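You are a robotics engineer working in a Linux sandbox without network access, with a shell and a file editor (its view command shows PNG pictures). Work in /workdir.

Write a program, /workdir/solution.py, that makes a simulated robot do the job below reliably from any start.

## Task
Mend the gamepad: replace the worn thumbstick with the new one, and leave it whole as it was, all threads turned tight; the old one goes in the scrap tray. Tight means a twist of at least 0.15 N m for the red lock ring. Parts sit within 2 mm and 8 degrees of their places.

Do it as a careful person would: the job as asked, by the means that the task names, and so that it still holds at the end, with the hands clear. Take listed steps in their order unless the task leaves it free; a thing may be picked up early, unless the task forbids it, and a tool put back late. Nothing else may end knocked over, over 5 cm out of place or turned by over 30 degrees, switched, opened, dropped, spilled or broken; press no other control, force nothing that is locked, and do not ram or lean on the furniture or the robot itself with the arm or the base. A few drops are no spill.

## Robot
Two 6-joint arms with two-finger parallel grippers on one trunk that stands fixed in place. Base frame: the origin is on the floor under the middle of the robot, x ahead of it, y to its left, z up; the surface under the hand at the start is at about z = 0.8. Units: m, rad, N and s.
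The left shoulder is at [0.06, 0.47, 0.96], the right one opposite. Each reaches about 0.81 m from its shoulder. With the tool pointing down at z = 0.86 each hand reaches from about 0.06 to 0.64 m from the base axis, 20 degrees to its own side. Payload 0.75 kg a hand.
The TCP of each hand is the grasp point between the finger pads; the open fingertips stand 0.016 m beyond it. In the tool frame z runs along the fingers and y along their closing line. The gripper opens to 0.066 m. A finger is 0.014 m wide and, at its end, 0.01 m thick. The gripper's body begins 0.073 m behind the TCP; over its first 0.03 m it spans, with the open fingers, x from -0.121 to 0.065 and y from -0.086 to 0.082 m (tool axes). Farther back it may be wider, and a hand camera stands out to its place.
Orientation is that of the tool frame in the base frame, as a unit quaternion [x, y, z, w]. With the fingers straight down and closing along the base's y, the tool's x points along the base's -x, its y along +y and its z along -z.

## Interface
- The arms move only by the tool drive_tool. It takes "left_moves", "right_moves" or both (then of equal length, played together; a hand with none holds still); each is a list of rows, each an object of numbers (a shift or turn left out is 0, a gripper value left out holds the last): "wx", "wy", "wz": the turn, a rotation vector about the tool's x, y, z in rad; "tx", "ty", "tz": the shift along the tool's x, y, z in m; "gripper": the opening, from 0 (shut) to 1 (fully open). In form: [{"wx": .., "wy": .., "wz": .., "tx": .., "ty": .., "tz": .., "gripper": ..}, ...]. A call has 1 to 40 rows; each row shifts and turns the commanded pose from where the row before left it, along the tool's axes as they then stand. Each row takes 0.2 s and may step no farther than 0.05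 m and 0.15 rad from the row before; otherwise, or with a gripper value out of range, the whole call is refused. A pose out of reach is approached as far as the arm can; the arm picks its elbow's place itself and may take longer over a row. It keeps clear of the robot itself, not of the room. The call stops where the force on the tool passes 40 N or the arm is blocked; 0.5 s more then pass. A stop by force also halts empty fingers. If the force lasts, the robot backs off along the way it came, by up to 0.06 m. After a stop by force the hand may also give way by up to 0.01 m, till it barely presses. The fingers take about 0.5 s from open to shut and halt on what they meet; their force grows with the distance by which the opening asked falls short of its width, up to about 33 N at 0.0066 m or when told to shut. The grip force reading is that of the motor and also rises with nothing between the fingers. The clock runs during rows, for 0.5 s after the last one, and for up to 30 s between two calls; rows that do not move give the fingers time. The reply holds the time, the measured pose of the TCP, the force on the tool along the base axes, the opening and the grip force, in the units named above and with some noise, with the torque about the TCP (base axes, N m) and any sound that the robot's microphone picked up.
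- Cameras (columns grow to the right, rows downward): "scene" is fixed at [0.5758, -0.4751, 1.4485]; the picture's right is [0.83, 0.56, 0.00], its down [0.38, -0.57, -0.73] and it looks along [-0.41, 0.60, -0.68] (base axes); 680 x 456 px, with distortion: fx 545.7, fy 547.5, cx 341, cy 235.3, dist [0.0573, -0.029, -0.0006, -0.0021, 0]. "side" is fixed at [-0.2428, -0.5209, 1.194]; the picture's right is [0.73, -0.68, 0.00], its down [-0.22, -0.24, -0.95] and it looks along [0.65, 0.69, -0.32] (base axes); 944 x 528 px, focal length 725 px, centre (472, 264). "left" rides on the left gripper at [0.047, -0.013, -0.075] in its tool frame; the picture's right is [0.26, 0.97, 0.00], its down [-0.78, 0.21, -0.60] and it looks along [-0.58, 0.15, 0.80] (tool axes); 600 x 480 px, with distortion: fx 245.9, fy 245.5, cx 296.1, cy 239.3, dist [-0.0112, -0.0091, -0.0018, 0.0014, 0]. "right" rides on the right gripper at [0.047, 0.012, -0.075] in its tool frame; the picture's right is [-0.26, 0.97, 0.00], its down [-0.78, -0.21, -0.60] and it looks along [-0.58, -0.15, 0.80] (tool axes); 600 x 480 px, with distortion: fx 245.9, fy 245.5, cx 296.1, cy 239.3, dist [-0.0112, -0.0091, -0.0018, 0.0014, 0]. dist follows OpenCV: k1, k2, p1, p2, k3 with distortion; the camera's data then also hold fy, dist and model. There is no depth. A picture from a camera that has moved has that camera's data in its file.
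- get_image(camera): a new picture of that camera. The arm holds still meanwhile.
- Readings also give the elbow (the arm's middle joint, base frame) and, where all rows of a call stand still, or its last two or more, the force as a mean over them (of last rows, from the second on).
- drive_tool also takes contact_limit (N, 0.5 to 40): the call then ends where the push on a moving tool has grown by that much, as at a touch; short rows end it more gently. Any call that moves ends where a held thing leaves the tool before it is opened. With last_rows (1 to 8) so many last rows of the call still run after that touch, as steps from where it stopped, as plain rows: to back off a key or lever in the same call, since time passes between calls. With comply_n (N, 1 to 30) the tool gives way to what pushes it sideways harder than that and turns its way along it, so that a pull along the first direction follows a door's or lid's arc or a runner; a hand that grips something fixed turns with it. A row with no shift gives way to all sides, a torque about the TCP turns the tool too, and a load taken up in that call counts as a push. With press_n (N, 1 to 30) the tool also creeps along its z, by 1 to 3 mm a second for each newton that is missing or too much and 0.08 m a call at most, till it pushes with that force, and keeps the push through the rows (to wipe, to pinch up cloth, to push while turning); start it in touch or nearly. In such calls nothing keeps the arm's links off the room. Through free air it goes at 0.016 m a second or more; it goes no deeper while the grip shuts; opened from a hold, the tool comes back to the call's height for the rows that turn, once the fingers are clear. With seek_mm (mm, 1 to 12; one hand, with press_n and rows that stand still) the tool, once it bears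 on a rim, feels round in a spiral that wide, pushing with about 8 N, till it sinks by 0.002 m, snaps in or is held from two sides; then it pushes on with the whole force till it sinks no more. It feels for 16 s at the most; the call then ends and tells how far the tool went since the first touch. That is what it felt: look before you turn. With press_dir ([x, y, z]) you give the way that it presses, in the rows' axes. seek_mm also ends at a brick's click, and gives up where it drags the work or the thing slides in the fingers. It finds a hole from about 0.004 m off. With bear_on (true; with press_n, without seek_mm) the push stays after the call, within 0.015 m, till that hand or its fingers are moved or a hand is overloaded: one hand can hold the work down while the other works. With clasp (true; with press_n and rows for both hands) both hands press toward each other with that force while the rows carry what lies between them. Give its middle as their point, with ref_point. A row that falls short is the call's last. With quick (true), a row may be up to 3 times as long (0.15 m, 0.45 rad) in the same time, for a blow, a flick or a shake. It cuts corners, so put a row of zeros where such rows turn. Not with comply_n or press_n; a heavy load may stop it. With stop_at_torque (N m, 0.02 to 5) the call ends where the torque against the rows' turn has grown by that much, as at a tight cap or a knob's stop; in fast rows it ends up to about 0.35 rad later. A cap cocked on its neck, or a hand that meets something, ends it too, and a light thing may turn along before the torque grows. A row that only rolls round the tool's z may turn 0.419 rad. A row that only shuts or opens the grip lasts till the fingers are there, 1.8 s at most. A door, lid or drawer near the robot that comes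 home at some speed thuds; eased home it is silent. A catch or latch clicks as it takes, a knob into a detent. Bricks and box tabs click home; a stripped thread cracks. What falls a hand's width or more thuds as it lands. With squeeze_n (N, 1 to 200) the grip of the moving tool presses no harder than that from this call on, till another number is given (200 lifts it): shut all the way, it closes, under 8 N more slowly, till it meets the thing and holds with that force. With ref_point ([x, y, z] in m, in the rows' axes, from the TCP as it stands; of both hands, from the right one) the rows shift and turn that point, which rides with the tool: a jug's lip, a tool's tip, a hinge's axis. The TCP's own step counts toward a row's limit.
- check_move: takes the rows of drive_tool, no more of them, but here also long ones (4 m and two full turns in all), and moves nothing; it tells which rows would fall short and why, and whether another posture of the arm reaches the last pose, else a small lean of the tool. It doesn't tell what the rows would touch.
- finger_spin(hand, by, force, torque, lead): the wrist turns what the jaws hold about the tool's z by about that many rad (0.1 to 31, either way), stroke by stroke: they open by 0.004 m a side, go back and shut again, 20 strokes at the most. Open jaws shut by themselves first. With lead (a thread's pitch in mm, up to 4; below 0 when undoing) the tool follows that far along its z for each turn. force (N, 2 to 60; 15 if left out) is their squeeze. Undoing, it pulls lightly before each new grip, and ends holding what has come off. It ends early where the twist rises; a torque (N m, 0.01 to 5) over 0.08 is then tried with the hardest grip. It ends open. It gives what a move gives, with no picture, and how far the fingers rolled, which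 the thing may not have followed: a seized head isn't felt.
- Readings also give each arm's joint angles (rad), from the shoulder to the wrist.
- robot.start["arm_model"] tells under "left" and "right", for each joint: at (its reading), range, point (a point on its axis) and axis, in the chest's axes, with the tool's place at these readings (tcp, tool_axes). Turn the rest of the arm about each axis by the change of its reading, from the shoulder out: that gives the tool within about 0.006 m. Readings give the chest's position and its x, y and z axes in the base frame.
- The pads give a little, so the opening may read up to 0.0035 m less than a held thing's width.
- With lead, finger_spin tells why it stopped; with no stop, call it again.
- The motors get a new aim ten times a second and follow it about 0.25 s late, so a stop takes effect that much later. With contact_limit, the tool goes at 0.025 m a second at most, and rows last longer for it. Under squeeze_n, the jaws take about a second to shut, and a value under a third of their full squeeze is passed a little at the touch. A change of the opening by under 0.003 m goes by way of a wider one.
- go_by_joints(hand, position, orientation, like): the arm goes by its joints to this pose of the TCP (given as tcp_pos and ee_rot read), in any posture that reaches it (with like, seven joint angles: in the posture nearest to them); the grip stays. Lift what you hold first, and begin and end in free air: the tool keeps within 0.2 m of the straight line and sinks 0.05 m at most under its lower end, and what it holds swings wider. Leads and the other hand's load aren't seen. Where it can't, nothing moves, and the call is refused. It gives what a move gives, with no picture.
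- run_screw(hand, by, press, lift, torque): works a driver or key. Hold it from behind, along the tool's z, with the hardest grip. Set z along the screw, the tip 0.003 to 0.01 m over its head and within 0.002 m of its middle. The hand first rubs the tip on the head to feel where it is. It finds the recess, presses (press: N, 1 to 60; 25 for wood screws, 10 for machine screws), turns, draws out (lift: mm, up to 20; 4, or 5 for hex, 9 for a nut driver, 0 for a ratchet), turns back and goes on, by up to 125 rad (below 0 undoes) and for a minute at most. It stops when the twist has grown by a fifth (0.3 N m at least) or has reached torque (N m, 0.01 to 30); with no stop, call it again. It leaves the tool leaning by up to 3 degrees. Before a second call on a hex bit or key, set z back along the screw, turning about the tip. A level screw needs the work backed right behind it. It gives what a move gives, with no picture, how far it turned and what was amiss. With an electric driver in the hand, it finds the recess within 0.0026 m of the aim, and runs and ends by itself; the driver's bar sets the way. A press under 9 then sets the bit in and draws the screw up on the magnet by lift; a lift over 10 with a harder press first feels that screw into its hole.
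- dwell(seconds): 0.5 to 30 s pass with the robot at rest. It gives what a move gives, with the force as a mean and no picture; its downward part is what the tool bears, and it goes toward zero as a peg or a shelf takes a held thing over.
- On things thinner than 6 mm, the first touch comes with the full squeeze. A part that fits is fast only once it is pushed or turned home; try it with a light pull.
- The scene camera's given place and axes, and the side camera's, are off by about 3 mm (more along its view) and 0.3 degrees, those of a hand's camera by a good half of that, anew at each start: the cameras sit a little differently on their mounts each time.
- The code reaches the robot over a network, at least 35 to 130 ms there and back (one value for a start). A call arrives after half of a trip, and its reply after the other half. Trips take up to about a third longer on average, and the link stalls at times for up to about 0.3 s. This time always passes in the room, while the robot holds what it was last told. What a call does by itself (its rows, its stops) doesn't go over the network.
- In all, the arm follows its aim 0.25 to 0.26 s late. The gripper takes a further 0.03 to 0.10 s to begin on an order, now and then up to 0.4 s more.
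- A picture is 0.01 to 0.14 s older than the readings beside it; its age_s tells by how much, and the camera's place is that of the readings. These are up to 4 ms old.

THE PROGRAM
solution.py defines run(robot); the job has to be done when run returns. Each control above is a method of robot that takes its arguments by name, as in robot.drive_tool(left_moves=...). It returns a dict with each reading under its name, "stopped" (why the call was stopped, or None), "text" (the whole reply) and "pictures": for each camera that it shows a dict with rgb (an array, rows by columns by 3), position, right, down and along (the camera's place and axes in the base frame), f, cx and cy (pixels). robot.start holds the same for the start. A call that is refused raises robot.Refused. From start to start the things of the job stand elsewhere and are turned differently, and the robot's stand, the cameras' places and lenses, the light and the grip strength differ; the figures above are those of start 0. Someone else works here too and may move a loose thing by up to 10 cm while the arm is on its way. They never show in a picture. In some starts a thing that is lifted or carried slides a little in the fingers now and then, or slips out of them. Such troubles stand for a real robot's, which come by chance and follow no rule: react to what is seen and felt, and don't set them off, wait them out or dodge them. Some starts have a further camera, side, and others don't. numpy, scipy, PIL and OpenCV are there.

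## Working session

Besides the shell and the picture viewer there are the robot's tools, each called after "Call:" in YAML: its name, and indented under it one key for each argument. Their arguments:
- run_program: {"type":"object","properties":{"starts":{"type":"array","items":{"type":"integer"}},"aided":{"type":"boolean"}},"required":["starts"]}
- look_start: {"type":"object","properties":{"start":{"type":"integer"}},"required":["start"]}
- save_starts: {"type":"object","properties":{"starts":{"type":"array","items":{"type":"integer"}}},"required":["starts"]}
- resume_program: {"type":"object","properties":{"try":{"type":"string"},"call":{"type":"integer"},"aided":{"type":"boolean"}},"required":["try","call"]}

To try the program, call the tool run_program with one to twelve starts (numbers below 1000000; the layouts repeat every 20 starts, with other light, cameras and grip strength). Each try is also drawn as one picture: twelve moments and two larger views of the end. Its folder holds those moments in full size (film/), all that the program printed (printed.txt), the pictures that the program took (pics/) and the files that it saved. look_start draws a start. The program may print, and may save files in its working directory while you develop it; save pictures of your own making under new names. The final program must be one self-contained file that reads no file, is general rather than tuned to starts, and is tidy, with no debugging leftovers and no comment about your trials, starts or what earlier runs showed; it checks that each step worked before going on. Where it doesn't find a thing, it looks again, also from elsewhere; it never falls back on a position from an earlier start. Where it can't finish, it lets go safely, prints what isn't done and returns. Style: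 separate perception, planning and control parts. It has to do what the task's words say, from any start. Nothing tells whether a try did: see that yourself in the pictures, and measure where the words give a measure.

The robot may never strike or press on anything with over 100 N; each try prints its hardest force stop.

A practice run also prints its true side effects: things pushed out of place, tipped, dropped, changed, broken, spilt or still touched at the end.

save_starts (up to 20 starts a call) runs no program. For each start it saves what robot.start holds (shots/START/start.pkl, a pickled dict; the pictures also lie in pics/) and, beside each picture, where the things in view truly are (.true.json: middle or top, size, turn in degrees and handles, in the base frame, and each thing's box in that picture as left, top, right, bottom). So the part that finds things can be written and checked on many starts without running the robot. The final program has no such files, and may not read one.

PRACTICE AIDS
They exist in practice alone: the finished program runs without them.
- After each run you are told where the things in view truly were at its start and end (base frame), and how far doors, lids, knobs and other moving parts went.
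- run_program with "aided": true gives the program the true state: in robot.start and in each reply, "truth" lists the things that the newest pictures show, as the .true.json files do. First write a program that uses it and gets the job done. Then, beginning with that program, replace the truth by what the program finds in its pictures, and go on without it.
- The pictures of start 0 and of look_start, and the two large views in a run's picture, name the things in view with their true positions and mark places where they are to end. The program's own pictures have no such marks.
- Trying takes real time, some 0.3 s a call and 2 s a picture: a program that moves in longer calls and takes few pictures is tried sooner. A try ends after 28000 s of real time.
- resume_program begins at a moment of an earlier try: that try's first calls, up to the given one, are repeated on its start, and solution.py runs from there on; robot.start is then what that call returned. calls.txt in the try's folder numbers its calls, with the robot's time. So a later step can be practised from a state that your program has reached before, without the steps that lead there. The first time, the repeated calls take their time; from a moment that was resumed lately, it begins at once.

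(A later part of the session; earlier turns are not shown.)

```bash
cd /workdir; cat src/c_perception.py
```

```text
# ======================================================================================
# Perception
# ======================================================================================

Edges = namedtuple("Edges", "points pixels normals steps weights")
Fit = namedtuple("Fit", "pose quality count")
CLEAR_FIT, SURE_FIT = 0.45, 0.55      # the share of an outline that is found in a fit that counts, and in one beyond doubt


class View:
    """An undistorted picture and its camera's pose. Bodies are (solids, pose) pairs."""

    def __init__(self, picture, pose, gains=1.0):
        self.focal = np.array([picture["f"], picture.get("fy", picture["f"])], float)
        self.centre = np.array([picture["cx"], picture["cy"]], float)
        self.size = np.array(picture["rgb"].shape[1::-1])
        lens = np.diag(np.r_[self.focal, 1])
        lens[:2, 2] = self.centre
        maps = cv2.initUndistortRectifyMap(lens, np.array(picture.get("dist", np.zeros(5)), float), None, lens,
                                           tuple(map(int, self.size)), cv2.CV_32FC1)
        self.rgb = cv2.remap(np.ascontiguousarray(picture["rgb"]), *maps, cv2.INTER_CUBIC, borderMode=cv2.BORDER_REPLICATE)
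        source = np.dstack(maps)
        self.valid = ((source > 2) & (source < self.size - 3)).all(-1).astype(np.uint8)
        self.clear = self.valid.copy()
        self.pose, self.fingers = pose, []
        self.develop(gains)

    def develop(self, gains):
        self.gains, self.image = gains, tone(self.rgb * np.float32(gains))
        self.soft = cv2.GaussianBlur(self.image, (0, 0), 1.5)

    def balance(self):
        """Evens out exposure and colour cast, so that the table about the gamepad gets the colour WOOD."""
        points = lattice(np.arange(-110, 200, 4), np.arange(-280, 300, 4), [0]).reshape(-1, 3)
        colours = self.sample(self.rgb, self.pixels(points[self.shows(points)]))
        tones = tone(colours)
        woody = colours[(tones[:, 0] > 90) & (tones[:, 2] > 10) & (abs(tones[:, 1] - 0.4 * tones[:, 2]) < 0.8 * tones[:, 2])]
        if len(woody) > 150:
            self.develop(np.array(WOOD) / np.median(woody, 0))

    def add_fingers(self, bodies):
        """Takes note of the fingers, given in the camera's frame, that hide part of the picture."""
        self.fingers = bodies
        self.clear = self.valid & ~self.silhouette([(solids, self.pose @ pose) for solids, pose in bodies], 3)

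    def project(self, local):
        return local[..., :2] / np.maximum(local[..., 2:], 1.0) * self.focal + self.centre

    def pixels(self, points):
        return self.project(place(inv(self.pose), points))

    def rays(self, pixels):
        return np.concatenate([(pixels - self.centre) / self.focal, np.ones(pixels.shape[:-1] + (1,))], -1)

    @staticmethod
    def sample(layer, pixels):
        """A layer's values at any array of pixels; zero outside the picture."""
        flat = np.clip(pixels, -9999, 9999).astype(np.float32).reshape(-1, 2)
        rows = np.pad(flat, ((0, -len(flat) % 1024), (0, 0))).reshape(-1, 1024, 2)
        values = cv2.remap(layer, rows, None, cv2.INTER_LINEAR).reshape((-1,) + layer.shape[2:])
        return values[:len(flat)].reshape(pixels.shape[:-1] + layer.shape[2:])

    def shows(self, points):
        return self.sample(self.clear, self.pixels(points)) > 0

    def silhouette(self, bodies, margin=0):
        mask = np.zeros_like(self.valid)
        for solids, pose in bodies:
            for solid in solids:
                local = place(inv(self.pose) @ pose, solid.points)
                if (local[:, 2] > 5).sum() > 2:
                    hull = cv2.convexHull(self.project(local[local[:, 2] > 5]).round().astype(np.int32))
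                    cv2.fillConvexPoly(mask, hull, 1)
        return cv2.dilate(mask, np.ones((2 * margin + 1,) * 2, np.uint8))

    def cast(self, bodies, pixels, fingers=()):
        """For each pixel the depth, the colour and the running number of the nearest solid."""
        rays = self.rays(pixels)
        depth, label = np.full(len(rays), np.inf), np.full(len(rays), -1)
        colour = np.tile(tone(WOOD), (len(rays), 1))
        local = [(solids, inv(self.pose) @ pose) for solids, pose in bodies] + list(fingers)
        for number, (solid, pose) in enumerate((solid, pose) for solids, pose in local for solid in solids):
            corners = self.project(place(pose, solid.points))
            near = np.flatnonzero(((pixels >= corners.min(0)) & (pixels <= corners.max(0))).all(1))
            if len(near):
                met = solid.depth(-pose[:3, 3] @ pose[:3, :3], rays[near] @ pose[:3, :3])
                front = met < depth[near]
                depth[near[front]], label[near[front]], colour[near[front]] = met[front], number, solid.colour
        return depth, colour, label


def outline(view, solids, pose, others):
    """Points on the visible outlines of the solids, with the step in colour expected across each."""
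    seen_as, found = inv(view.pose) @ pose, []
    for number, solid in enumerate(solids):
        for loop, outward in solid.loops if solid.weight else ():
            local = place(seen_as, loop)
            if local[:, 2].min() < 5:
                continue
            corners = view.project(local)
            start = cv2.convexHull(corners.astype(np.float32), returnPoints=False)[:, 0]
            end = np.roll(start, -1)
            sides = corners[end] - corners[start]
            run = np.r_[0, np.cumsum(norm(sides, axis=1) + 1e-9)]
            count = int(np.clip(run[-1] / 3, 8, 1000))
            side, share = np.divmod(np.interp((np.arange(count) + 0.5) * run[-1] / count, run, np.arange(len(run))), 1)
            side = side.astype(int)
            first, last = start[side], end[side]
            share = share * local[first, 2] / (share * local[first, 2] + (1 - share) * local[last, 2])
            points = loop[first] + share[:, None] * (loop[last] - loop[first])
            normals = outward * sides[side, ::-1] * (1, -1) / np.diff(run)[side, None]
            found.append(np.c_[points, normals, np.full(count, number), np.full(count, solid.weight)])
    found = np.vstack(found) if found else np.zeros((0, 7))
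    local = place(seen_as, found[:, :3])
    pixels, normals, count = view.project(local), found[:, 3:5], len(found)
    if not count:
        return Edges(*np.zeros((5, 0, 3)))
    depth, colour, label = view.cast([(solids, pose), *others],
                                     np.vstack([pixels - 0.7 * normals, pixels + 1.5 * normals]), view.fingers)
    steps = colour[count:] - colour[:count]
    keep = (label[:count] == found[:, 5]) & (depth[count:] > local[:, 2] - 3) & (norm(np.nan_to_num(steps), axis=1) > 40)
    keep &= view.sample(view.valid, pixels) > 0
    return Edges(found[keep, :3], pixels[keep], normals[keep], steps[keep], found[keep, 6])


def match(view, edges, reach):
    """Where the picture has each expected edge, within reach pixels, and how clear it is there."""
    offsets = np.arange(-reach - 1, reach + 1.01, 0.5)
    across = edges.pixels[:, None] + offsets[:, None] * edges.normals[:, None]
    along = 0.7 * edges.normals[:, None, ::-1] * (1, -1)
    contrast = norm(edges.steps, axis=1, keepdims=True)
    colours = (view.sample(view.image, across + along) + view.sample(view.image, across - along)) / 2
    profile = (colours * edges.steps[:, None]).sum(-1) / contrast ** 2
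    slope = (profile[:, 3:] + profile[:, 2:-1] - profile[:, 1:-2] - profile[:, :-3]) / 2
    before, here, after, at = slope[:, :-2], slope[:, 1:-1], slope[:, 2:], offsets[2:-3] + 0.25
    score = (np.minimum(here, 0.5) * np.exp(-0.5 * (at / reach) ** 2) + 0.01 * here) * (here >= np.maximum(before, after))
    best = np.arange(len(score)), score.argmax(1)
    bend = np.minimum(before[best] - 2 * here[best] + after[best], -1e-6)
    offset = at[best[1]] + 0.5 * np.clip(0.5 * (before[best] - after[best]) / bend, -0.5, 0.5)
    clarity = np.clip((here[best] - 0.05) / 0.1, 0, 1) * (score[best] > 0)
    return edges.pixels + offset[:, None] * edges.normals, clarity


def fit(views, solids, pose, spread, others=(), pivot=None, reach=6):
    """Moves a thing until its outlines lie on the edges in the views.

    spread holds how far it is likely to shift along and to turn about the axes of pivot. The
    result is the pose as the last view sees it; the other cameras may be off by a millimetre.
    """
    pivot = pose if pivot is None else pivot
    stiffness = 1 / np.r_[spread, np.ones(3 * len(views) - 3), np.full(3, 1e-3)] ** 2
    state = np.zeros(len(stiffness))

    def moved(number):
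        return frame(state[6 + 3 * number:9 + 3 * number]) @ pivot @ twist(state) @ inv(pivot) @ pose

    for width in (reach, (reach + 2) / 2, (reach + 6) / 4, 2, 2):
        found = [(n, view, outline(view, solids, moved(n), others)) for n, view in enumerate(views)]
        found = [(n, view, edges, *match(view, edges, width)) for n, view, edges in found if len(edges.points) > 5]
        if not found:
            return Fit(pose, 0.0, 0)
        for round_ in range(5):
            hessian, pull, hits = np.diag(stiffness), -stiffness * state, []
            for n, view, edges, targets, clarity in found:
                local = place(inv(view.pose) @ moved(n), edges.points)
                miss = ((targets - view.project(local)) * edges.normals).sum(1)
                gain = edges.normals * view.focal / local[:, 2:]
                gain = np.c_[gain, -(gain * local[:, :2]).sum(1) / local[:, 2]] @ view.pose[:3, :3].T
                lever = place(frame(-state[:3]) @ twist(state) @ inv(pivot) @ pose, edges.points)
                slopes = np.zeros((len(miss), len(state)))
                slopes[:, :3], slopes[:, 6 + 3 * n:9 + 3 * n] = gain @ pivot[:3, :3], gain
                slopes[:, 3:6] = np.cross(lever, slopes[:, :3])
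                weights = clarity * edges.weights / (1 + (miss / max(0.5, 0.6 * width / (1 + round_))) ** 2)
                hessian += (slopes.T * weights) @ slopes
                pull += (slopes.T * weights) @ miss
                hits.append(clarity * (abs(miss) < 1))
            state += np.linalg.solve(hessian, pull)
    hits = np.concatenate(hits)
    return Fit(moved(len(views) - 1), hits.mean(), len(hits))


def settle_fit(views, solids, pose, spread, others=(), pivot=None, reach=8):
    """A rough fit followed by a close one."""
    rough = fit(views, solids, pose, spread, others, pivot, reach)
    return fit(views, solids, rough.pose, spread, others, pivot, 3)


def likeness(image, colour):
    """How much each pixel looks like a colour, from 0 to 1; strong colours may be paler or deeper."""
    wanted = tone(colour)
    strength = norm(wanted[1:])
    if strength < 20:
        return np.exp(-0.5 * (((image[..., 0] - wanted[0]) / 70) ** 2 + (norm(image[..., 1:], axis=-1) / 35) ** 2))
    along = image[..., 1:] @ wanted[1:] / strength
    aside = image[..., 1:] @ (wanted[2], -wanted[1]) / strength
    return np.clip(along / strength / 0.4 - 0.7, 0, 1) * np.exp(-0.5 * (np.arctan2(aside, along) / 0.3) ** 2)


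def lettering(image):
    """Which pixels belong to thin dark strokes on white."""
    paper = cv2.morphologyEx(image, cv2.MORPH_CLOSE, np.ones((9, 9), np.uint8))
    return (paper[..., 0] > 230) & (paper[..., 0] - image[..., 0] > 70) & (norm(image[..., 1:], axis=-1) < 20)


def spots(views, cue, grid):
    """The places in an x, y, z grid where the views agree on a patch of a cue's colour, the best first."""
    total, seen = np.zeros(grid.shape[:3]), np.zeros(grid.shape[:3])
    for view in views:
        pixels = view.pixels(grid)
        layer = likeness(view.soft, cue.colour) if cue.colour else 3 * lettering(view.image)
        total += view.sample(np.float32(layer * view.clear), pixels)
        seen += view.sample(view.clear, pixels)
    size = cue.radius / norm(grid[1, 0, 0] - grid[0, 0, 0])
    mean = total / (seen + 0.5)
    score = ndimage.gaussian_filter(mean, (size / 2, size / 2, 0)) - ndimage.gaussian_filter(mean, (size * 1.5, size * 1.5, 0))
    peaks = (score == ndimage.maximum_filter(score, (int(2 * size), int(2 * size), 99))) & (score > 0.03)
    return grid[peaks][np.argsort(-score[peaks])]


def resemblance(view, solids, pose, shifts, others):
    """The correlation between the picture and the thing, for each shift of its pose."""
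    corners = view.pixels(place(pose, np.vstack([solid.points for solid in solids])))
    low, high = corners.min(0), corners.max(0)
    pixels = (low + (high - low) * lattice(*[np.linspace(-0.1, 1.1, 16)] * 2)).reshape(-1, 2)
    depth, colour, label = view.cast([(solids, pose), *others], pixels)
    own = (label >= 0) & (label < len(solids))
    if own.sum() < 20:
        return np.zeros(len(shifts))
    apart, nearest = ndimage.distance_transform_edt(~own.reshape(16, 16), return_indices=True)
    keep = (apart.ravel() <= 2) & np.isfinite(colour[:, 0])
    points = place(view.pose, view.rays(pixels) * depth.reshape(16, 16)[tuple(nearest)].reshape(-1, 1))
    pixels = view.pixels(points[keep] + shifts[:, None])
    weight = view.sample(view.clear, pixels)[..., None].astype(np.float32)
    telling = np.sqrt(colour[keep].std(0) + 1)
    pair = [(layer - (layer * weight).sum(1, keepdims=True) / (weight.sum(1, keepdims=True) + 1e-6)) * weight * telling
            for layer in (view.sample(view.soft, pixels), colour[keep][None])]
    scale = np.sqrt((pair[0] ** 2).sum((1, 2)) * (pair[1] ** 2).sum((1, 2))) + 1e-6
    return (pair[0] * pair[1]).sum((1, 2)) / scale * np.minimum(1, weight.mean((1, 2)) / 0.7)


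def scan(views, thing, spot, stances, span, step, others):
    """For each stance the score and the pose of the thing's best match within span of a spot, the best first."""
    shifts = lattice(*[step * np.arange(-(reach // step), reach // step + 1) for reach in span]).reshape(-1, 3)
    found = []
    for stance in stances:
        pose = frame(spot, stance[:3, :3]) @ frame(-thing.cue.mark)
        scores = np.mean([resemblance(view, thing.solids, pose, shifts, others) for view in views], 0)
        scores -= place(pose, thing.points)[:, 2].min() + shifts[:, 2] < min(0, spot[2]) - 5
        found.append((scores.max(), frame(shifts[scores.argmax()]) @ pose))
    return sorted(found, key=lambda match: -match[0])


def search(views, thing, spot, stances, span, others=()):
    """Yields a thing's matches near a spot, refined: the best first, and each turned unlike those before."""
    step, tried = min(9.0, span[0] / 2, thing.cue.radius / 2.5), []
    spins = turn(Z, np.arange(-12, 13, 4) * DEG if len(thing.cue.stances) > 1 else np.zeros(1))
    for score, pose in scan(views, thing, spot, stances, span, step, others):
        if all(norm(untwist(inv(pose) @ earlier)[3:]) > 0.55 for earlier in tried):
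            tried.append(pose)
            for finer in (step, step / 2):
                score, pose = scan(views, thing, place(pose, thing.cue.mark), spins @ pose,
                                   np.minimum(span, 3.01 * finer), finer, others)[0]
            yield score, pose


def best_views(views, point, radius, count):
    """Up to count views that show most of a ball about a point, the sharpest last."""
    around = point + radius * lattice(*[(-1, 0, 1)] * 3).reshape(-1, 3)
    return sorted((view for view in views if view.shows(around).mean() > 0.75),
                  key=lambda view: view.focal[0] / norm(view.pose[:3, 3] - point))[-count:]


def find(views, thing, centre, reach, others, guesses=()):
    """Looks for a thing at the guessed poses and within reach of a point of the table; returns its pose, or None."""
    cue = thing.cue
    wide = reach + 3 * cue.radius
    grid = lattice(*[np.arange(c - wide, c + wide, cue.radius / 4) for c in centre[:2]], cue.levels)
    patches = [spot for spot in spots(views, cue, grid) if abs(spot[:2] - centre[:2]).max() < reach + cue.radius]
    leads = [(place(pose, cue.mark), [pose]) for pose in guesses] + [(spot, cue.stances) for spot in patches[:6]]
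    spread = (4, 4, 3, 0.15, 0.15, 0.3) if len(cue.levels) > 1 else (6, 6, 0.3, 0.002, 0.002, 0.3)
    best, least = None, 0.0
    for spot, stances in leads:
        showing = best_views(views, spot, cue.radius, 6)
        for score, pose in islice(search(showing, thing, spot, stances, cue.span, others), 9 if showing else 0):
            if score < 0.4:
                break
            found = settle_fit(showing, thing.solids, pose, spread, others, frame(place(pose, thing.middle)), 4 + cue.radius / 5)
            trace("note", "find", thing.name, score, found.quality, found.pose, found.count)
            if score + found.quality > least and found.quality > SURE_FIT and found.count > min(4 * cue.radius, 100):
                best, least = found.pose, score + found.quality
                if least > 1.22 and found.quality > 0.63:
                    return best
    return best


def refit(view, thing, spread, pivot, others):
    """Follows a thing that is still about where it was; it may have tipped about the pivot's y."""
    found = settle_fit([view], thing.solids, thing.pose, spread, others, pivot)
    if found.quality < SURE_FIT:
        tipped = pivot @ turn(Y, spread[4] * np.arange(-4, 5)) @ inv(pivot) @ thing.pose
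        pose = next(search([view], thing, place(thing.pose, thing.cue.mark), tipped, (9, 9, 6), others))[1]
        found = max(found, settle_fit([view], thing.solids, pose, spread, others, pivot), key=lambda one: one.quality)
    for shift in 6 * np.vstack([np.eye(3), -np.eye(3)]):
        if found.quality < CLEAR_FIT:
            other = settle_fit([view], thing.solids, frame(shift) @ thing.pose, spread, others, pivot, 12)
            found = other if other.quality > SURE_FIT else found
    trace("note", "  fit", thing.name, found.quality, found.count, found.pose, untwist(inv(thing.pose) @ found.pose) * np.repeat([1, 57.3], 3))
    return found.pose if found.quality > CLEAR_FIT and found.count > 25 else None


def bare_table(views, floor):
    """Which points of the table some view shows as bare wood."""
    bare = np.zeros(floor.shape[:2], bool)
    for view in views:
        wood = np.uint8((norm(view.soft[..., 1:] - tone(WOOD)[1:], axis=-1) < 13) & (view.soft[..., 0] > 110))
        bare |= view.sample(cv2.morphologyEx(wood, cv2.MORPH_OPEN, np.ones((5, 5), np.uint8)) * view.clear, view.pixels(floor)) > 0
    return bare


def dull_area(view, tray):
    """How many square millimetres of the tray's inside show something darker than its lettering, and not orange."""
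    points = place(tray.pose, lattice(np.arange(-31, 32), np.arange(-33, 34), [TRAY_HEIGHT / 2]).reshape(-1, 3))
    colours = view.sample(view.image, view.pixels(points[view.shows(points)]))
    return np.sum((likeness(colours, ORANGE) < 0.2) & (colours[:, 0] < 220))
```

```bash
cd /workdir; cat src/d_planning.py
```

```text
# ======================================================================================
# Planning
# ======================================================================================

JOINTS = [0, 1, 3, 4, 5, 6]       # the readings of the joints that move
FULL_OPENING = 66.3
DOWN = turn(Y, np.pi)             # the tool with its fingers straight down
FINGERTIP = np.array([3.5, 0.0, 16.0])
SPARE = 13.0                      # how much wider than a thing the fingers are opened
LEAST_BEND, FIRM_BEND = 0.25, 0.5  # of the elbow: for any move, and for close work
LINK_MASSES = np.array([0, 0.5, 1.0, 0.3, 0.5, 0.6, 0.3])   # rough shares, at the joints and the tool
STAND_EDGE = np.array([170.0, 840.0])                       # x and z of the robot's own stand, in its base frame
HAND_BALLS, HAND_RADII = [(-21, 3, -110), (-8, 0, -40)], np.array([100, 65])    # what the robot keeps off its stand


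def skin(boxes, spacing):
    """Points all over the faces of boxes given as (x0, x1, y0, y1, z0, z1)."""
    points = []
    for limits in np.reshape(boxes, (-1, 3, 2)):
        grid = lattice(*[np.linspace(low, high, int((high - low) / spacing) + 2) for low, high in limits])
        points.append(grid[((grid == limits[:, 0]) | (grid == limits[:, 1])).any(-1)])
    return np.vstack(points)


PALM = skin([(-36, 36, -76, 76, -102, -72), (-112, -30, -25, 25, -138, -85),
             (30, 65, -28, 28, -95, -68), (-35, 35, -35, 35, -215, -100)], 18)
FINGER = np.vstack([skin([(-2, 9, 0, 4, 11, 16), (-5, 11, 0, 7, 3, 11), (-8, 13, 0, 11, -6, 3)], 5),
                    skin([(-12, 16, 0, 16, -16, -6), (-18, 19, 0, 22, -28, -16), (-27, 33, 0, 25, -72, -28)], 12)])


def hand_points(opening):
    finger = FINGER + (0, opening / 2, 0)
    return np.vstack([PALM, finger, finger * (1, -1, 1)])


class Linkage:
    """An arm's ideal chain, as the motors read it, and a calibration of where it truly is."""

    # Likely sizes of the errors: the base's pose, the joints' zeros, their sag, the tool's place.
    ERRORS = np.r_[8, 8, 4, 0.002, 0.002, 0.01, [0.03] * 3, [0.06] * 3, 1e-6, 2e-5, 3e-5, 1e-4, 1e-4, 1e-6, 2, 2, 2]

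    def __init__(self, start, side):
        model = start["arm_model"][side]
        at, point = np.array(model["at"])[JOINTS], 1e3 * np.array(model["point"])[JOINTS]
        self.root = from_axes(start["chest position"], start["chest axes"]) @ frame(point[1])
        self.limits = np.array(model["range"])[JOINTS]
        self.sense = np.sign(model["axis"][0][2])
        self.upper = (point[2] - point[1]) @ (turn(Z, self.sense * at[0]) @ turn(Y, at[1]))[:3, :3]
        self.fore, self.hand = norm(point[4] - point[2]), norm(1e3 * np.array(model["tcp"]) - point[4])
        self.base, self.errors = np.eye(4), np.zeros(len(self.ERRORS))

    def links(self, q):
        """The frames of the six joints and of the tool, in the robot's base frame."""
        steps = (turn(Z, self.sense * q[..., 0]), turn(Y, q[..., 1]), frame(self.upper) @ turn(Y, q[..., 2]),
                 frame(self.fore * UP) @ turn(Z, self.sense * q[..., 3]), turn(Y, q[..., 4]),
                 turn(Z, self.sense * q[..., 5]), frame(self.hand * UP))
        frames = [self.root]
        for step in steps:
            frames.append(frames[-1] @ step)
        return np.stack(frames[1:], -3)

    def axes(self, links):
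        return np.stack([links[..., j, :3, Y] if j in (1, 2, 4) else self.sense * links[..., j, :3, Z] for j in range(6)], -2)

    def jacobian(self, q):
        links = self.links(q)
        axes = self.axes(links)
        return np.vstack([np.cross(axes, links[6, :3, 3] - links[:6, :3, 3]).T, axes.T])

    def read_pose(self, q):
        return self.links(q)[..., 6, :, :]

    def read_joints(self, pose, q):
        """Coarsely read joint angles, sharpened with the pose that was read beside them."""
        own, weights = self.read_pose(q), np.repeat([1e-2, 1.0], 3)
        miss = np.r_[pose[:3, 3] - own[:3, 3], untwist(pose @ inv(own))[3:]] * weights
        slopes = self.jacobian(q) * weights[:, None]
        return q + np.linalg.solve(slopes.T @ slopes + np.eye(6), slopes.T @ miss)

    def slack(self, q):
        """How far the true joints lie from their readings: a fixed part and sag under the weight."""
        links = self.links(q)
        levers = links[..., None, :, :3, 3] - links[..., :6, None, :3, 3]
        moments = (levers * np.triu(np.tile(LINK_MASSES, (6, 1)))[..., None]).sum(-2)
        return self.errors[6:12] + self.errors[12:18] * (self.axes(links) * np.cross(UP, moments)).sum(-1)

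    def true_links(self, q):
        links = twist(self.errors) @ self.base @ self.links(q + self.slack(q))
        links[..., 6, :, :] = links[..., 6, :, :] @ frame(self.errors[18:])
        return links

    def pose(self, q):
        """Where the tool truly is in the world."""
        return self.true_links(q)[..., 6, :, :]

    def solve(self, pose):
        """The readings at which the tool has a world pose, with the elbow up and the wrist unflipped."""
        local = inv(twist(self.errors) @ self.base @ self.root) @ pose @ frame(-self.errors[18:])
        wrist = place(local, -self.hand * UP)
        upper, crook = norm(self.upper), np.arctan2(self.upper[0], self.upper[2])
        bend = np.arccos(np.clip(((wrist ** 2).sum(-1) - upper ** 2 - self.fore ** 2) / (2 * upper * self.fore), -1, 0.99))
        swing = np.arctan2(wrist[..., 1], wrist[..., 0])
        pitch = np.arctan2(norm(wrist[..., :2], axis=-1), wrist[..., 2]) - crook \
            - np.arctan2(self.fore * np.sin(bend), upper + self.fore * np.cos(bend))
        rest = turn(Y, -pitch - bend - crook) @ turn(Z, -swing) @ local
        q = np.stack([self.sense * swing, pitch, bend + crook, self.sense * np.arctan2(rest[..., 1, 2], rest[..., 0, 2]),
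                      slant(rest), self.sense * np.arctan2(rest[..., 2, 1], -rest[..., 2, 0])], -1)
        return q - self.slack(q - self.slack(q - self.errors[6:12]))

    def strain(self, pose, least_bend=LEAST_BEND):
        """How awkward the posture at a pose is; infinite out of reach, at the stand or with the elbow too straight."""
        q = self.solve(pose)
        margin = np.minimum(q - self.limits[:, 0], self.limits[:, 1] - q).min(-1)
        bend = q[..., 2] + min(0, self.errors[8]) - np.arctan2(self.upper[0], self.upper[2])
        off_stand = norm(np.maximum(0, place(self.read_pose(q), HAND_BALLS)[..., ::2] - STAND_EDGE), axis=-1) > HAND_RADII
        cost = 20 * np.maximum(0, 0.8 - bend) ** 2 + np.maximum(0, 0.5 - q[..., 4]) + np.maximum(0, 0.4 - margin) \
            + 0.2 * np.maximum(0, abs(q[..., 3]) - 1.2)
        return np.where((margin > 0.12) & (bend > least_bend) & (q[..., 4] > 0.25) & off_stand.all(-1), cost, np.inf)

    def surface(self, q, points):
        """World points on the hand, given in the tool frame, and along the underside of the forearm."""
        links = self.true_links(q)
        share = np.linspace(0, 1, 12)[:, None]
        forearm = links[..., 2, None, :3, 3] * (1 - share) + links[..., 4, None, :3, 3] * share - 40 * UP
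        return np.concatenate([place(links[..., 6, :, :], points), forearm], -2)

    def calibrate(self, sightings):
        """Fits the errors to pairs of readings and tool poses seen against the gamepad."""
        q, seen = (np.array(column) for column in zip(*sightings))
        corners = box((-45, 45), (-75, 75), (15, 45))

        def misses(scaled):
            self.errors = scaled * self.ERRORS
            return np.r_[(place(self.pose(q) @ inv(seen), corners) - corners).ravel() / 0.8, scaled]

        self.errors = least_squares(misses, self.errors / self.ERRORS).x * self.ERRORS


def tool_poses(point, leans=(0, 12, 24, 36, 48, 60, 70), ways=12):
    """Tool poses at a point, leaning every way and turned every way about the fingers."""
    lean, way, spin = np.array([(lean * DEG, way, spin) for lean in leans
                                for way in circle(ways if lean else 1) for spin in circle(12)]).T
    return frame(point) @ turn(Z, way) @ turn(Y, lean) @ turn(Z, spin - way) @ DOWN


def lean_of(pose):
    return np.pi - slant(pose)


Grips = namedtuple("Grips", "poses costs width")     # tool poses in a thing's own frame, and what lies between the fingers


def upright_grips(width, spins, tip_height):
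    """Grips from straight above, with the wrist on the thing's axis."""
    return Grips(frame((tip_height + FINGERTIP[2]) * UP) @ turn(Z, np.array(spins)) @ DOWN, np.zeros(len(spins)), width)


def leaning_grips(width, spins, leans, level, beyond, cost, lift=0.0):
    """Grips that lean either way about the closing line, with the fingertips so far beyond a level of the thing's axis.

    The lift keeps the corner of a leaning finger from dipping under that level.
    """
    lean, spin = lattice(np.union1d(leans, np.negative(leans)) * DEG, spins).reshape(-1, 2).T
    aims = frame((level + lift * abs(np.sin(2 * lean)))[:, None] * UP)
    return Grips(aims @ turn(Z, spin) @ turn(Y, lean) @ DOWN @ frame(beyond * UP - FINGERTIP), cost + 0.5 * abs(lean), width)


def joined(*grips):
    poses, costs, widths = zip(*grips)
    return Grips(np.concatenate(poses), np.concatenate(costs), widths[0])


def rim_grips(holes, radius, height):
    """Pinches with one finger in a hole of a flat thing and one outside it; each hole's y points to the outer wall."""
    pinches = leaning_grips(RIM_WIDTH, circle(2), (0, 20, 38), height - SHEET / 2, 4.5, 3.0)
    return joined(*[pinches._replace(poses=hole @ frame((0, radius - RIM_WIDTH / 2, 0)) @ pinches.poses) for hole in holes])


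def repeats(poses, earlier):
    """For each pose of the tool, how many earlier ones put the fingers in much the same place."""
    earlier = np.reshape(earlier, (-1, 4, 4))
    near = norm(place(poses, FINGERTIP)[:, None] - place(earlier, FINGERTIP), axis=-1) < 7
    return (near & (abs(poses[:, :3, Y] @ earlier[:, :3, Y].T) > 0.94)).sum(1)


def tray_places(stick):
    """Poses of a stick on the middle of the tray's floor, and their costs."""
    stances = tool_poses((0, 0, 0), (0, 20, 40, 55)) @ DOWN @ frame(-stick.middle)
    lowest = place(stances, stick.points)[..., 2].min(-1)
    return frame((TRAY_FLOOR - lowest)[:, None] * UP) @ stances, 0.5 * slant(stances)


def holding_stances(points):
    """Poses of the shut hand, leaning well over, in which its fingertips rest on one of the points."""
    stances = tool_poses((0, 0, 0), (30, 36, 42, 48, 55), 24) @ frame(-FINGERTIP)
    lowest = place(stances, hand_points(0))[..., 2].min(-1)
    stances = (frame(-0.5 * lowest[:, None] * UP) @ stances)[lowest > -8]
    return (frame(points)[:, None] @ stances).reshape(-1, 4, 4)


def crowding(pose, opening, helpers):
    """Costs for poses of a helper's shut hand that come near a hand at a pose, or on its way up from there."""
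    points = place(np.array([pose, raised(pose, 25)]), hand_points(opening)).reshape(-1, 3)
    gaps = cKDTree(points).query(place(helpers, hand_points(0)), distance_upper_bound=35)[0].min(-1)
    return np.where(gaps > 12, np.maximum(0, 32 - gaps) / 6, np.inf)


class Room:
    """What stands on the table, as heights over a grid, and the distance to it from any point."""

    STEP = 3.0
    LOW, HIGH = np.array([-270.0, -450.0, 0.0]), np.array([330.0, 420.0, 180.0])
    TALL, SHORT = 126.0, 42.0         # heights assumed for things whose shape is not known

    def __init__(self):
        self.axes = [np.arange(low, high, self.STEP) for low, high in zip(self.LOW, self.HIGH)]
        self.floor = lattice(*self.axes[:2], [0.0])[:, :, 0]
        self.unknown = np.full(self.floor.shape[:2], self.TALL)
        self.bare = np.zeros(self.unknown.shape, bool)
        self.furnish([])

    def cells(self, points):
        index = np.round((points - self.LOW) / self.STEP).astype(int)
        return tuple(np.clip(index[..., i], 0, len(axis) - 1) for i, axis in enumerate(self.axes))

    def heights(self, bodies):
        """The top of the bodies over each cell, found by looking down from far above."""
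        tops, far = np.zeros(self.unknown.shape), 1e6
        for solids, pose in bodies:
            for solid in solids:
                rows, columns = self.cells(place(pose, solid.points))[:2]
                patch = np.s_[rows.min():rows.max() + 1, columns.min():columns.max() + 1]
                rays = (self.floor[patch].reshape(-1, 3) / far - UP) @ pose[:3, :3]
                depth = solid.depth(place(inv(pose), far * UP), rays).reshape(tops[patch].shape)
                tops[patch] = np.maximum(tops[patch], far - depth)
        return tops

    def chart(self, bare, bodies, height):
        """Notes the bare table; whatever else is on it, besides the bodies, is given a height."""
        table = cv2.fillConvexPoly(np.zeros(bare.shape, np.uint8), cv2.convexHull(cv2.findNonZero(np.uint8(bare))), 1)
        known = ndimage.binary_dilation(self.heights(bodies) > 0, iterations=4)
        clutter = ndimage.binary_opening(ndimage.binary_erosion(table, iterations=5) & ~bare & ~known, np.ones((3, 3)))
        self.unknown = height * clutter
        self.bare = ndimage.binary_erosion(table, iterations=9) & ~clutter

    def furnish(self, bodies):
        self.tops = np.maximum(self.unknown, self.heights(bodies))
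        self.field = self.STEP * ndimage.distance_transform_edt(self.axes[2] + self.STEP / 2 > self.tops[..., None])

    def distance(self, points):
        """The distance of points from the things on the table; the table itself is not counted."""
        return self.field[self.cells(points)] - self.STEP / 2 + np.maximum(0, points[..., 2] - self.HIGH[2])

    def free_places(self, thing):
        """Poses in which a thing can rest on bare table, and costs that favour room near the gamepad."""
        space = self.STEP * ndimage.distance_transform_edt(self.bare & (self.tops == 0))
        stances = (turn(Z, circle(8))[:, None] @ thing.rests).reshape(-1, 4, 4)
        near = (space > 20) & (norm(self.floor[..., :2] - WELL, axis=-1) < 240)
        poses = (frame(self.floor[::5, ::5][near[::5, ::5]])[:, None] @ stances).reshape(-1, 4, 4)
        gaps = space[self.cells(place(poses, np.vstack([thing.points[::5], thing.points[::9] / 2])))[:2]].min(-1)
        costs = norm(poses[:, :2, 3] - WELL, axis=1) / 300 + np.maximum(0, 30 - gaps) / 15
        return poses[gaps > 10], costs[gaps > 10]
```

```bash
cd /workdir; cat src/e_control.py
```

```text
# ======================================================================================
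# Control
# ======================================================================================

JOINT_STIFFNESS = 1e3 * np.array([43, 265, 227, 10.4, 37, 10.4])    # N mm / rad
LEADS = 1e-3 * np.array([[-3, -28.5, -15.5, -2.5, -1.5, -2.5], [3, -1.5, 1.5, 2.5, 6.5, 2.5]])   # of the aim over a joint moving either way
FINE_JOINTS = np.array([1, 1, 0.04, 0.3, 1, 0])      # their shares in small moves; the elbow is too jerky
ROLL = np.eye(6)[5]
SQUEEZE = 30.0
BLADES = {side: finger_solids(side) for side in (1, -1)}
OTHER_HAND = shut_hand_solids()


def as_rows(poses):
    """Rows for drive_tool that lead through the poses, each short enough to be accepted."""
    rows = []
    for here, there in zip(poses, poses[1:]):
        step = untwist(inv(here) @ there)
        count = int(max(norm(step[:3]) / 48, norm(step[3:]) / 0.147)) + 1
        for k in range(count):
            part = untwist(inv(twist(step * k / count)) @ twist(step * (k + 1) / count))
            rows.append(dict(zip(("tx", "ty", "tz", "wx", "wy", "wz"), map(float, part * np.repeat([1e-3, 1], 3)))))
    return rows


def camera_pose(picture):
    return from_axes(picture["position"], [picture["right"], picture["down"], picture["along"]])


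class Arm:
    """Moves one arm in the world frame, making up for its soft and sticky joints."""

    def __init__(self, rig, side):
        start = rig.robot.start
        self.rig, self.side, self.linkage = rig, side, Linkage(start, side)
        self.outward = 1 if side == "left" else -1          # the arm's own side, along y
        self.read(start)
        self.command, self.in_step = self.q, False          # the joints' aim, and whether it is known exactly
        self.leads = LEADS.copy()
        self.thing, self.held = None, np.eye(4)             # what the hand carries, and its pose in the hand
        self.width = 0.0                                    # the opening at which it was gripped
        self.gains = 1.0                                    # its camera's white balance
        self.mount = self.fit_mount(start["pictures"][side])

    # ---- readings and pictures

    def read(self, reply):
        pose = frame(1e3 * np.array(reply[self.side + "_tcp_pos"]), Rotation.from_quat(reply[self.side + "_ee_rot"]).as_matrix())
        self.q = self.linkage.read_joints(pose, np.array(reply[self.side + "_joint angles"])[JOINTS])
        self.opening = 1e3 * reply[self.side + "_opening"]
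        self.torque = -pose[:3, Z] @ reply[self.side + "_torque"]     # of the wrist's motor, in N m

    @property
    def pose(self):
        return self.linkage.pose(self.q)

    @property
    def wrist(self):
        return self.linkage.sense * self.q[5]

    def wrist_at(self, pose):
        return self.linkage.sense * self.linkage.solve(pose)[..., 5]

    @property
    def slipped(self):
        """Whether the fingers have shut past the thing that they should hold."""
        return self.thing is not None and self.opening < self.width - 5

    def fingers(self):
        return [(solids, frame((0, side * self.opening / 2, 0))) for side, solids in BLADES.items()]

    def fit_mount(self, picture):
        """The camera's true place on the hand, found from the outlines of the fingers."""
        given = inv(self.linkage.read_pose(self.q)) @ camera_pose(picture)
        blades = [solid.shifted(pose[:3, 3]) for solids, pose in self.fingers() for solid in solids]
        found = fit([View(picture, given)], blades, np.eye(4), (2, 2, 2, 0.003, 0.003, 0.003), pivot=given, reach=12)
        return inv(found.pose) @ given

    def photograph(self):
        picture = self.rig.robot.get_image(camera=self.side)["pictures"][self.side]
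        view = View(picture, self.pose @ self.mount, self.gains)
        other = self.rig.other(self)
        view.add_fingers([(solids, inv(self.mount) @ pose) for solids, pose in self.fingers()]
                         + [(OTHER_HAND, inv(view.pose) @ other.pose)] * (other.opening < 5))
        trace("view", view, self)
        return view

    # ---- motion

    def play(self, rows, **options):
        try:
            reply = self.rig.robot.drive_tool(**{self.side + "_moves": rows}, **options)
        except self.rig.robot.Refused as reason:
            raise Trouble(f"a move was refused: {reason}")
        self.rig.take_in(reply)
        reason = reply["stopped"] or next((line for line in reply["text"].splitlines() if "out of reach" in line), None)
        if reason:
            self.command, self.in_step = self.rolled(1e3 * self.torque / JOINT_STIFFNESS[5]) + self.leads.mean(0), False
            trace("move", self, 0, reason, self.q)
            raise Stopped(reason)

    def get_in_step(self):
        """Sets the aim outright to where the arm is; rows only shift it."""
        command = self.q + self.leads.mean(0)
        pose = self.linkage.read_pose(command)
        with suppress(self.rig.robot.Refused):
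            self.rig.take_in(self.rig.robot.go_by_joints(
                hand=self.side, position=(pose[:3, 3] / 1e3).tolist(), like=np.insert(command, 2, 0).tolist(),
                orientation=Rotation.from_matrix(pose[:3, :3]).as_quat().tolist()))
            trace("note", "in step", self.side, 1e3 * (command - self.command), 1e3 * (command - self.q))
            self.command, self.in_step = command, True

    def follow(self, path, force=None, **options):
        """Leads the joints along a path, running ahead of them by what their friction takes.

        In free air the aim comes to rest at the end. With a force (N, upward) it keeps pushing.
        """
        path = np.array(path)
        if force:
            path += np.linspace(0, 1, len(path) + 1)[1:, None] ** 2 * force * self.linkage.jacobian(path[-1])[2] / JOINT_STIFFNESS
        middle, half = self.leads.mean(0), np.ptp(self.leads, axis=0) / 2
        commands, way = [self.command], np.zeros(6)
        for q, step in zip(path, np.diff(path, axis=0, prepend=[self.q])):
            way = np.clip(way + step / 2e-3, -1, 1)
            commands.append(q + middle + half * way)
        if force is None:
            commands += [commands[-1], path[-1] + middle]
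        rows = as_rows(self.linkage.read_pose(np.array(commands)))
        for first in range(0, len(rows), 40):
            self.play(rows[first:first + 40], **options)
            trace("move", self, force, "", path[-1])
        self.command = commands[-1]
        if force is None:
            self.leads += 0.4 * np.clip(path[-1] - self.q, -4e-3, 4e-3) * np.array([way < -0.6, way > 0.6])
            self.leads = np.clip(np.sort(self.leads, 0), LEADS - 0.015, LEADS + 0.015)

    def line(self, pose, force=None, pace=12.0):
        """Moves straight to a pose, by pace mm a row."""
        here = self.pose
        step = untwist(inv(here) @ pose)
        count = int(max(norm(step[:3]) / pace, norm(step[3:]) / 0.12)) + 1
        path = self.linkage.solve(np.array([here @ twist(step * (k + 1) / count) for k in range(count)]))
        self.follow(np.unwrap(np.vstack([self.q, path]), axis=0)[1:], force)

    @property
    def tip(self):
        """The point that is aimed with: the foot of what the hand carries, or else its fingertips."""
        return self.held[:3, 3] if self.thing else FINGERTIP

    def miss(self, pose):
        """The way from the tip to where a pose of the tool puts it."""
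        return place(pose, self.tip) - place(self.pose, self.tip)

    def slopes(self):
        """How the tip moves with each joint."""
        links = self.linkage.true_links(self.q)
        return np.cross(self.linkage.axes(links), place(links[6], self.tip) - links[:6, :3, 3])

    @property
    def arc(self):
        """The tip's way for each millimetre of rise by the shoulder alone. One joint's way is surer than a plumb line."""
        return self.slopes()[1] / self.slopes()[1, Z]

    def aside(self, pose):
        """The miss that is left once the shoulder has made up the height."""
        return self.miss(pose) - self.arc * self.miss(pose)[Z]

    def nudge(self, shift, spin=0.0, force=None):
        """Shifts the tip by a few millimetres, at the cost of a slight tilt, and turns the wrist."""
        slopes = self.slopes()
        shares, step = slopes * FINE_JOINTS[:, None], spin * self.linkage.sense * ROLL
        step = step + shares @ np.linalg.solve(slopes.T @ shares + 300 * np.eye(3), shift - step @ slopes)
        self.follow([self.q + step], force)

    def settle(self, pose, within=0.6, pace=12.0):
        """Moves straight to a pose in free air and corrects until the tool is there; height counts less."""
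        for _ in range(7):
            miss, (*tilt, spin) = self.miss(pose), untwist(inv(self.pose) @ pose)[3:]
            if abs(miss[Z]) < within + 0.6:
                miss = self.aside(pose)
            if norm(miss) > 4.5 or norm(tilt) > 0.035 or abs(spin) > 0.1:
                self.line(pose, pace=pace)
            elif norm(miss) > within or abs(spin) > within / 30:
                self.nudge(miss, spin)
            else:
                break

    def steer(self, pose, way=-1, by_shoulder=False):
        """Feels its way down (or up, with way 1) to a pose in short steps; tells whether it got there."""
        stalls, patience = 0, 6 + abs(self.miss(pose)[Z]) / 4
        while way * self.miss(pose)[Z] > 0.8 and stalls < 4 and patience > 0:
            miss = self.miss(pose)
            step = np.clip(miss, -2.5, 2.5)
            self.nudge(self.arc * step[Z] if by_shoulder else step, force=way * stalls)
            stalls = stalls + 1 if way * (miss[Z] - self.miss(pose)[Z]) < 0.6 else 0
            patience -= stalls > 0
        arrived = way * self.miss(pose)[Z] <= 0.8
        self.relax()
        return arrived

    def relax(self):
        """Takes the aim back to where the arm is, so that it neither pushes nor creeps."""
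        self.follow([self.q], force=0)

    def press(self, pose, force):
        """Comes down on something at a pose and raises the push step by step; ends early at a sound."""
        self.settle(raised(pose, 5), 0.8)
        heard = self.rig.heard
        self.steer(raised(pose, -1))
        for push in np.r_[np.arange(4, force, 4), force, force]:
            if self.rig.heard == heard:
                self.line(raised(pose, -self.miss(pose)[Z]), force=-push)

    def rolled(self, angle):
        """The joints with the wrist turned on; a positive angle is clockwise, seen from the wrist."""
        return self.q + angle * self.linkage.sense * ROLL

    def roll(self, angle, force=None, **options):
        self.follow(self.rolled(np.linspace(0, angle, int(abs(angle) / 0.14) + 2)[1:, None]), force, **options)

    def rolls_freely(self, angle, force):
        """Turns the wrist, but stops where the twist rises; tells whether it went all the way."""
        try:
            self.roll(angle, force, stop_at_torque=0.12)
        except Stopped as reason:
            if "torque" in str(reason):
                return False
            raise
        return True

    def wring(self, wanted):
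        """Turns on in small steps until the torque is over the wanted one twice running; tells whether it came to that."""
        for aim in self.wrist + 0.018 * np.arange(1, 31):
            before = self.torque
            self.follow([self.rolled(aim - self.wrist)], force=-2)
            trace("note", "twist", self.torque, (aim - self.wrist) * JOINT_STIFFNESS[5] / 1e3)
            if min(before, self.torque) > wanted:
                return True
        return False

    def set_opening(self, width):
        if width == 0 or abs(min(width, FULL_OPENING) - self.opening) > 1.5:
            self.play([{"gripper": float(np.clip(width / FULL_OPENING, 0, 1))}, {"tz": 0.0}], squeeze_n=SQUEEZE)
            trace("move", self, 0, "", self.q)

    def grip(self, thing, width):
        self.set_opening(0)
        if abs(self.opening - width + 1) > 4:
            raise Trouble(f"the fingers shut to {self.opening:.0f} mm on the {thing.name}, not to {width:.0f}")
        self.thing, self.held, self.width = thing, inv(self.pose) @ thing.pose, min(self.opening, width - 1)

    def release(self, spare=SPARE):
        self.relax()
        if self.thing:
            self.thing.pose, self.thing = self.pose @ self.held, None
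        self.set_opening(self.opening + spare)

    # ---- clearance and travel

    def gaps(self, q, opening, load=np.zeros((0, 3)), alone=False):
        """How near postures come to things on the table or, unless alone, to the other arm, and to the table itself.

        The farther a point of the hand is from the fingertips, the more room it is allowed.
        """
        hand, other = hand_points(opening), self.rig.other(self)
        points = self.linkage.surface(q, np.vstack([load, hand]))
        allowance = np.full(points.shape[-2], 10.0)
        allowance[:len(load) + len(hand)] = np.r_[np.zeros(len(load)), np.clip((FINGERTIP[2] - hand[:, 2]) / 6, 0, 10)]
        apart = self.rig.room.distance(points)
        if not alone:
            taken = cKDTree(other.linkage.surface(other.q, hand_points(other.opening)))
            apart = np.minimum(apart, taken.query(points, distance_upper_bound=45)[0] - 4)
        return (apart - allowance).min(-1), (points[..., 2] - allowance).min(-1)

    def clearance(self, q, alone=False):
        """The room left on a way with the load; the table counts as if low things stood all over it."""
        load = place(self.held, self.thing.points) if self.thing else np.zeros((0, 3))
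        gap, height = self.gaps(q, self.opening, load, alone)
        return min(gap.min(), height.min() - 30)

    def effort(self, poses, least_bend=LEAST_BEND):
        """Costs of poses for their lean and the arm's posture; infinite where they can't be reached from above."""
        costs, upright = np.full(poses.shape[:-2], np.inf), lean_of(poses) < 80 * DEG
        poses = poses[upright]
        strain = np.maximum(self.linkage.strain(poses, least_bend), self.linkage.strain(raised(poses, 45)))
        costs[upright] = strain + 0.6 * lean_of(poses) ** 2
        return costs

    def detour(self, poses, start):
        """Costs of poses for how far the joints have to turn from another."""
        return 0.05 * abs(self.linkage.solve(poses) - self.linkage.solve(start)).max(-1)

    def tightness(self, poses, opening, least, alone):
        """Costs of poses for a lack of room; infinite where it falls short of the least by more than the rig's leeway."""
        gap, height = self.gaps(self.linkage.solve(poses), opening, alone=alone)
        short = np.maximum(0, np.maximum(least - gap, -height))
        return np.where(short <= self.rig.leeway, np.maximum(0, least + 10 - gap) / 8 + 2 * short, np.inf)

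    def rating(self, poses, opening, least, least_bend=LEAST_BEND, ceiling=np.inf):
        """Costs of poses for an arm that works alone; those over a ceiling are not worked out in full."""
        costs = self.effort(poses, least_bend)
        open_ = np.flatnonzero(costs < ceiling)
        for first in range(0, len(open_), 200):
            costs[open_[first:first + 200]] += self.tightness(poses[open_[first:first + 200]], opening, least, alone=True)
        return costs

    def cheapest(self, poses, costs, start, opening, least, least_bend=LEAST_BEND, alone=False):
        """The cost and the number of the best pose that is within reach and clear."""
        costs = costs + self.effort(poses, least_bend)
        order, best = np.argsort(costs), (np.inf, None)
        for chunk in np.array_split(order, len(order) // 60 + 1):
            if costs[chunk[0]] >= best[0]:
                break
            totals = costs[chunk] + self.detour(poses[chunk], start) + self.tightness(poses[chunk], opening, least, alone)
            best = min(best, (totals.min(), chunk[totals.argmin()]), key=lambda item: item[0])
        return best

    def choose(self, poses, costs, opening, least=0.0):
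        number = self.cheapest(poses, costs, self.pose, opening, least)[1]
        if number is None:
            raise Awkward(f"the {self.side} arm has no clear way to the place")
        return number

    def above(self, pose, least=30):
        """The lowest pose straight over a given one from which the arm can travel."""
        for height in np.arange(least, least + 61, 6.0):
            if self.clearance(self.linkage.solve(raised(pose, height))) > 14:
                break
        return raised(pose, height)

    def rise(self):
        """Goes straight up into free air."""
        goal = self.above(self.pose, 0)
        for _ in range(3):
            if self.miss(goal)[Z] > 5:
                self.line(goal)

    def travel(self, pose):
        """Goes to a pose through free air by the joints, in an arc as high as it needs to be."""
        if self.clearance(self.q, alone=True) < 0:
            self.rise()
        if not self.in_step:
            self.get_in_step()
        goal, routes = self.linkage.solve(pose), []
        count = int(max(abs(goal - self.q).max() / 0.125, norm(pose[:3, 3] - self.pose[:3, 3]) / (20 if self.thing else 35))) + 2
        share = np.linspace(0, 1, count + 1)[1:, None]
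        wanted = min(20, self.clearance(self.q), self.clearance(goal)) - 3
        for arc in (0, 0.03, 0.06, 0.1, 0.2, 0.35, 0.5):
            even = share if arc == 0 else (1 - np.cos(np.pi * share)) / 2
            path = self.q + even * (goal - self.q) - arc * np.sin(np.pi * share) * np.eye(6)[1]
            routes.append((self.clearance(path), path))
            if routes[-1][0] >= wanted:
                break
        self.follow(max(routes, key=lambda route: route[0])[1])

    @property
    def resting(self):
        return self.linkage.base @ frame(self.linkage.root[:3, 3] * (1, 0.85, 1) + (180, 0, 90)) @ DOWN

    @property
    def parked(self):
        return norm(self.miss(self.resting)) < 60

    def park(self):
        if not self.parked:
            self.travel(self.resting)


class Rig:
    """Both arms, the room they work in, and what the microphone has picked up."""

    def __init__(self, robot):
        self.robot, self.room, self.heard = robot, Room(), ""
        self.leeway = 0.0         # how much of its safety margins a plan may give up
        self.left, self.right = self.arms = Arm(self, "left"), Arm(self, "right")

    def other(self, arm):
        return self.right if arm is self.left else self.left

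    def holder(self, thing):
        return next((arm for arm in self.arms if arm.thing is thing), None)

    def take_in(self, reply):
        for arm in self.arms:
            arm.read(reply)
        self.heard += str(reply.get("heard") or "")

    @property
    def latched(self):
        """Whether the last sound of a catch was that of it snapping home."""
        return self.heard.rfind("snap") > self.heard.rfind("pop")
```

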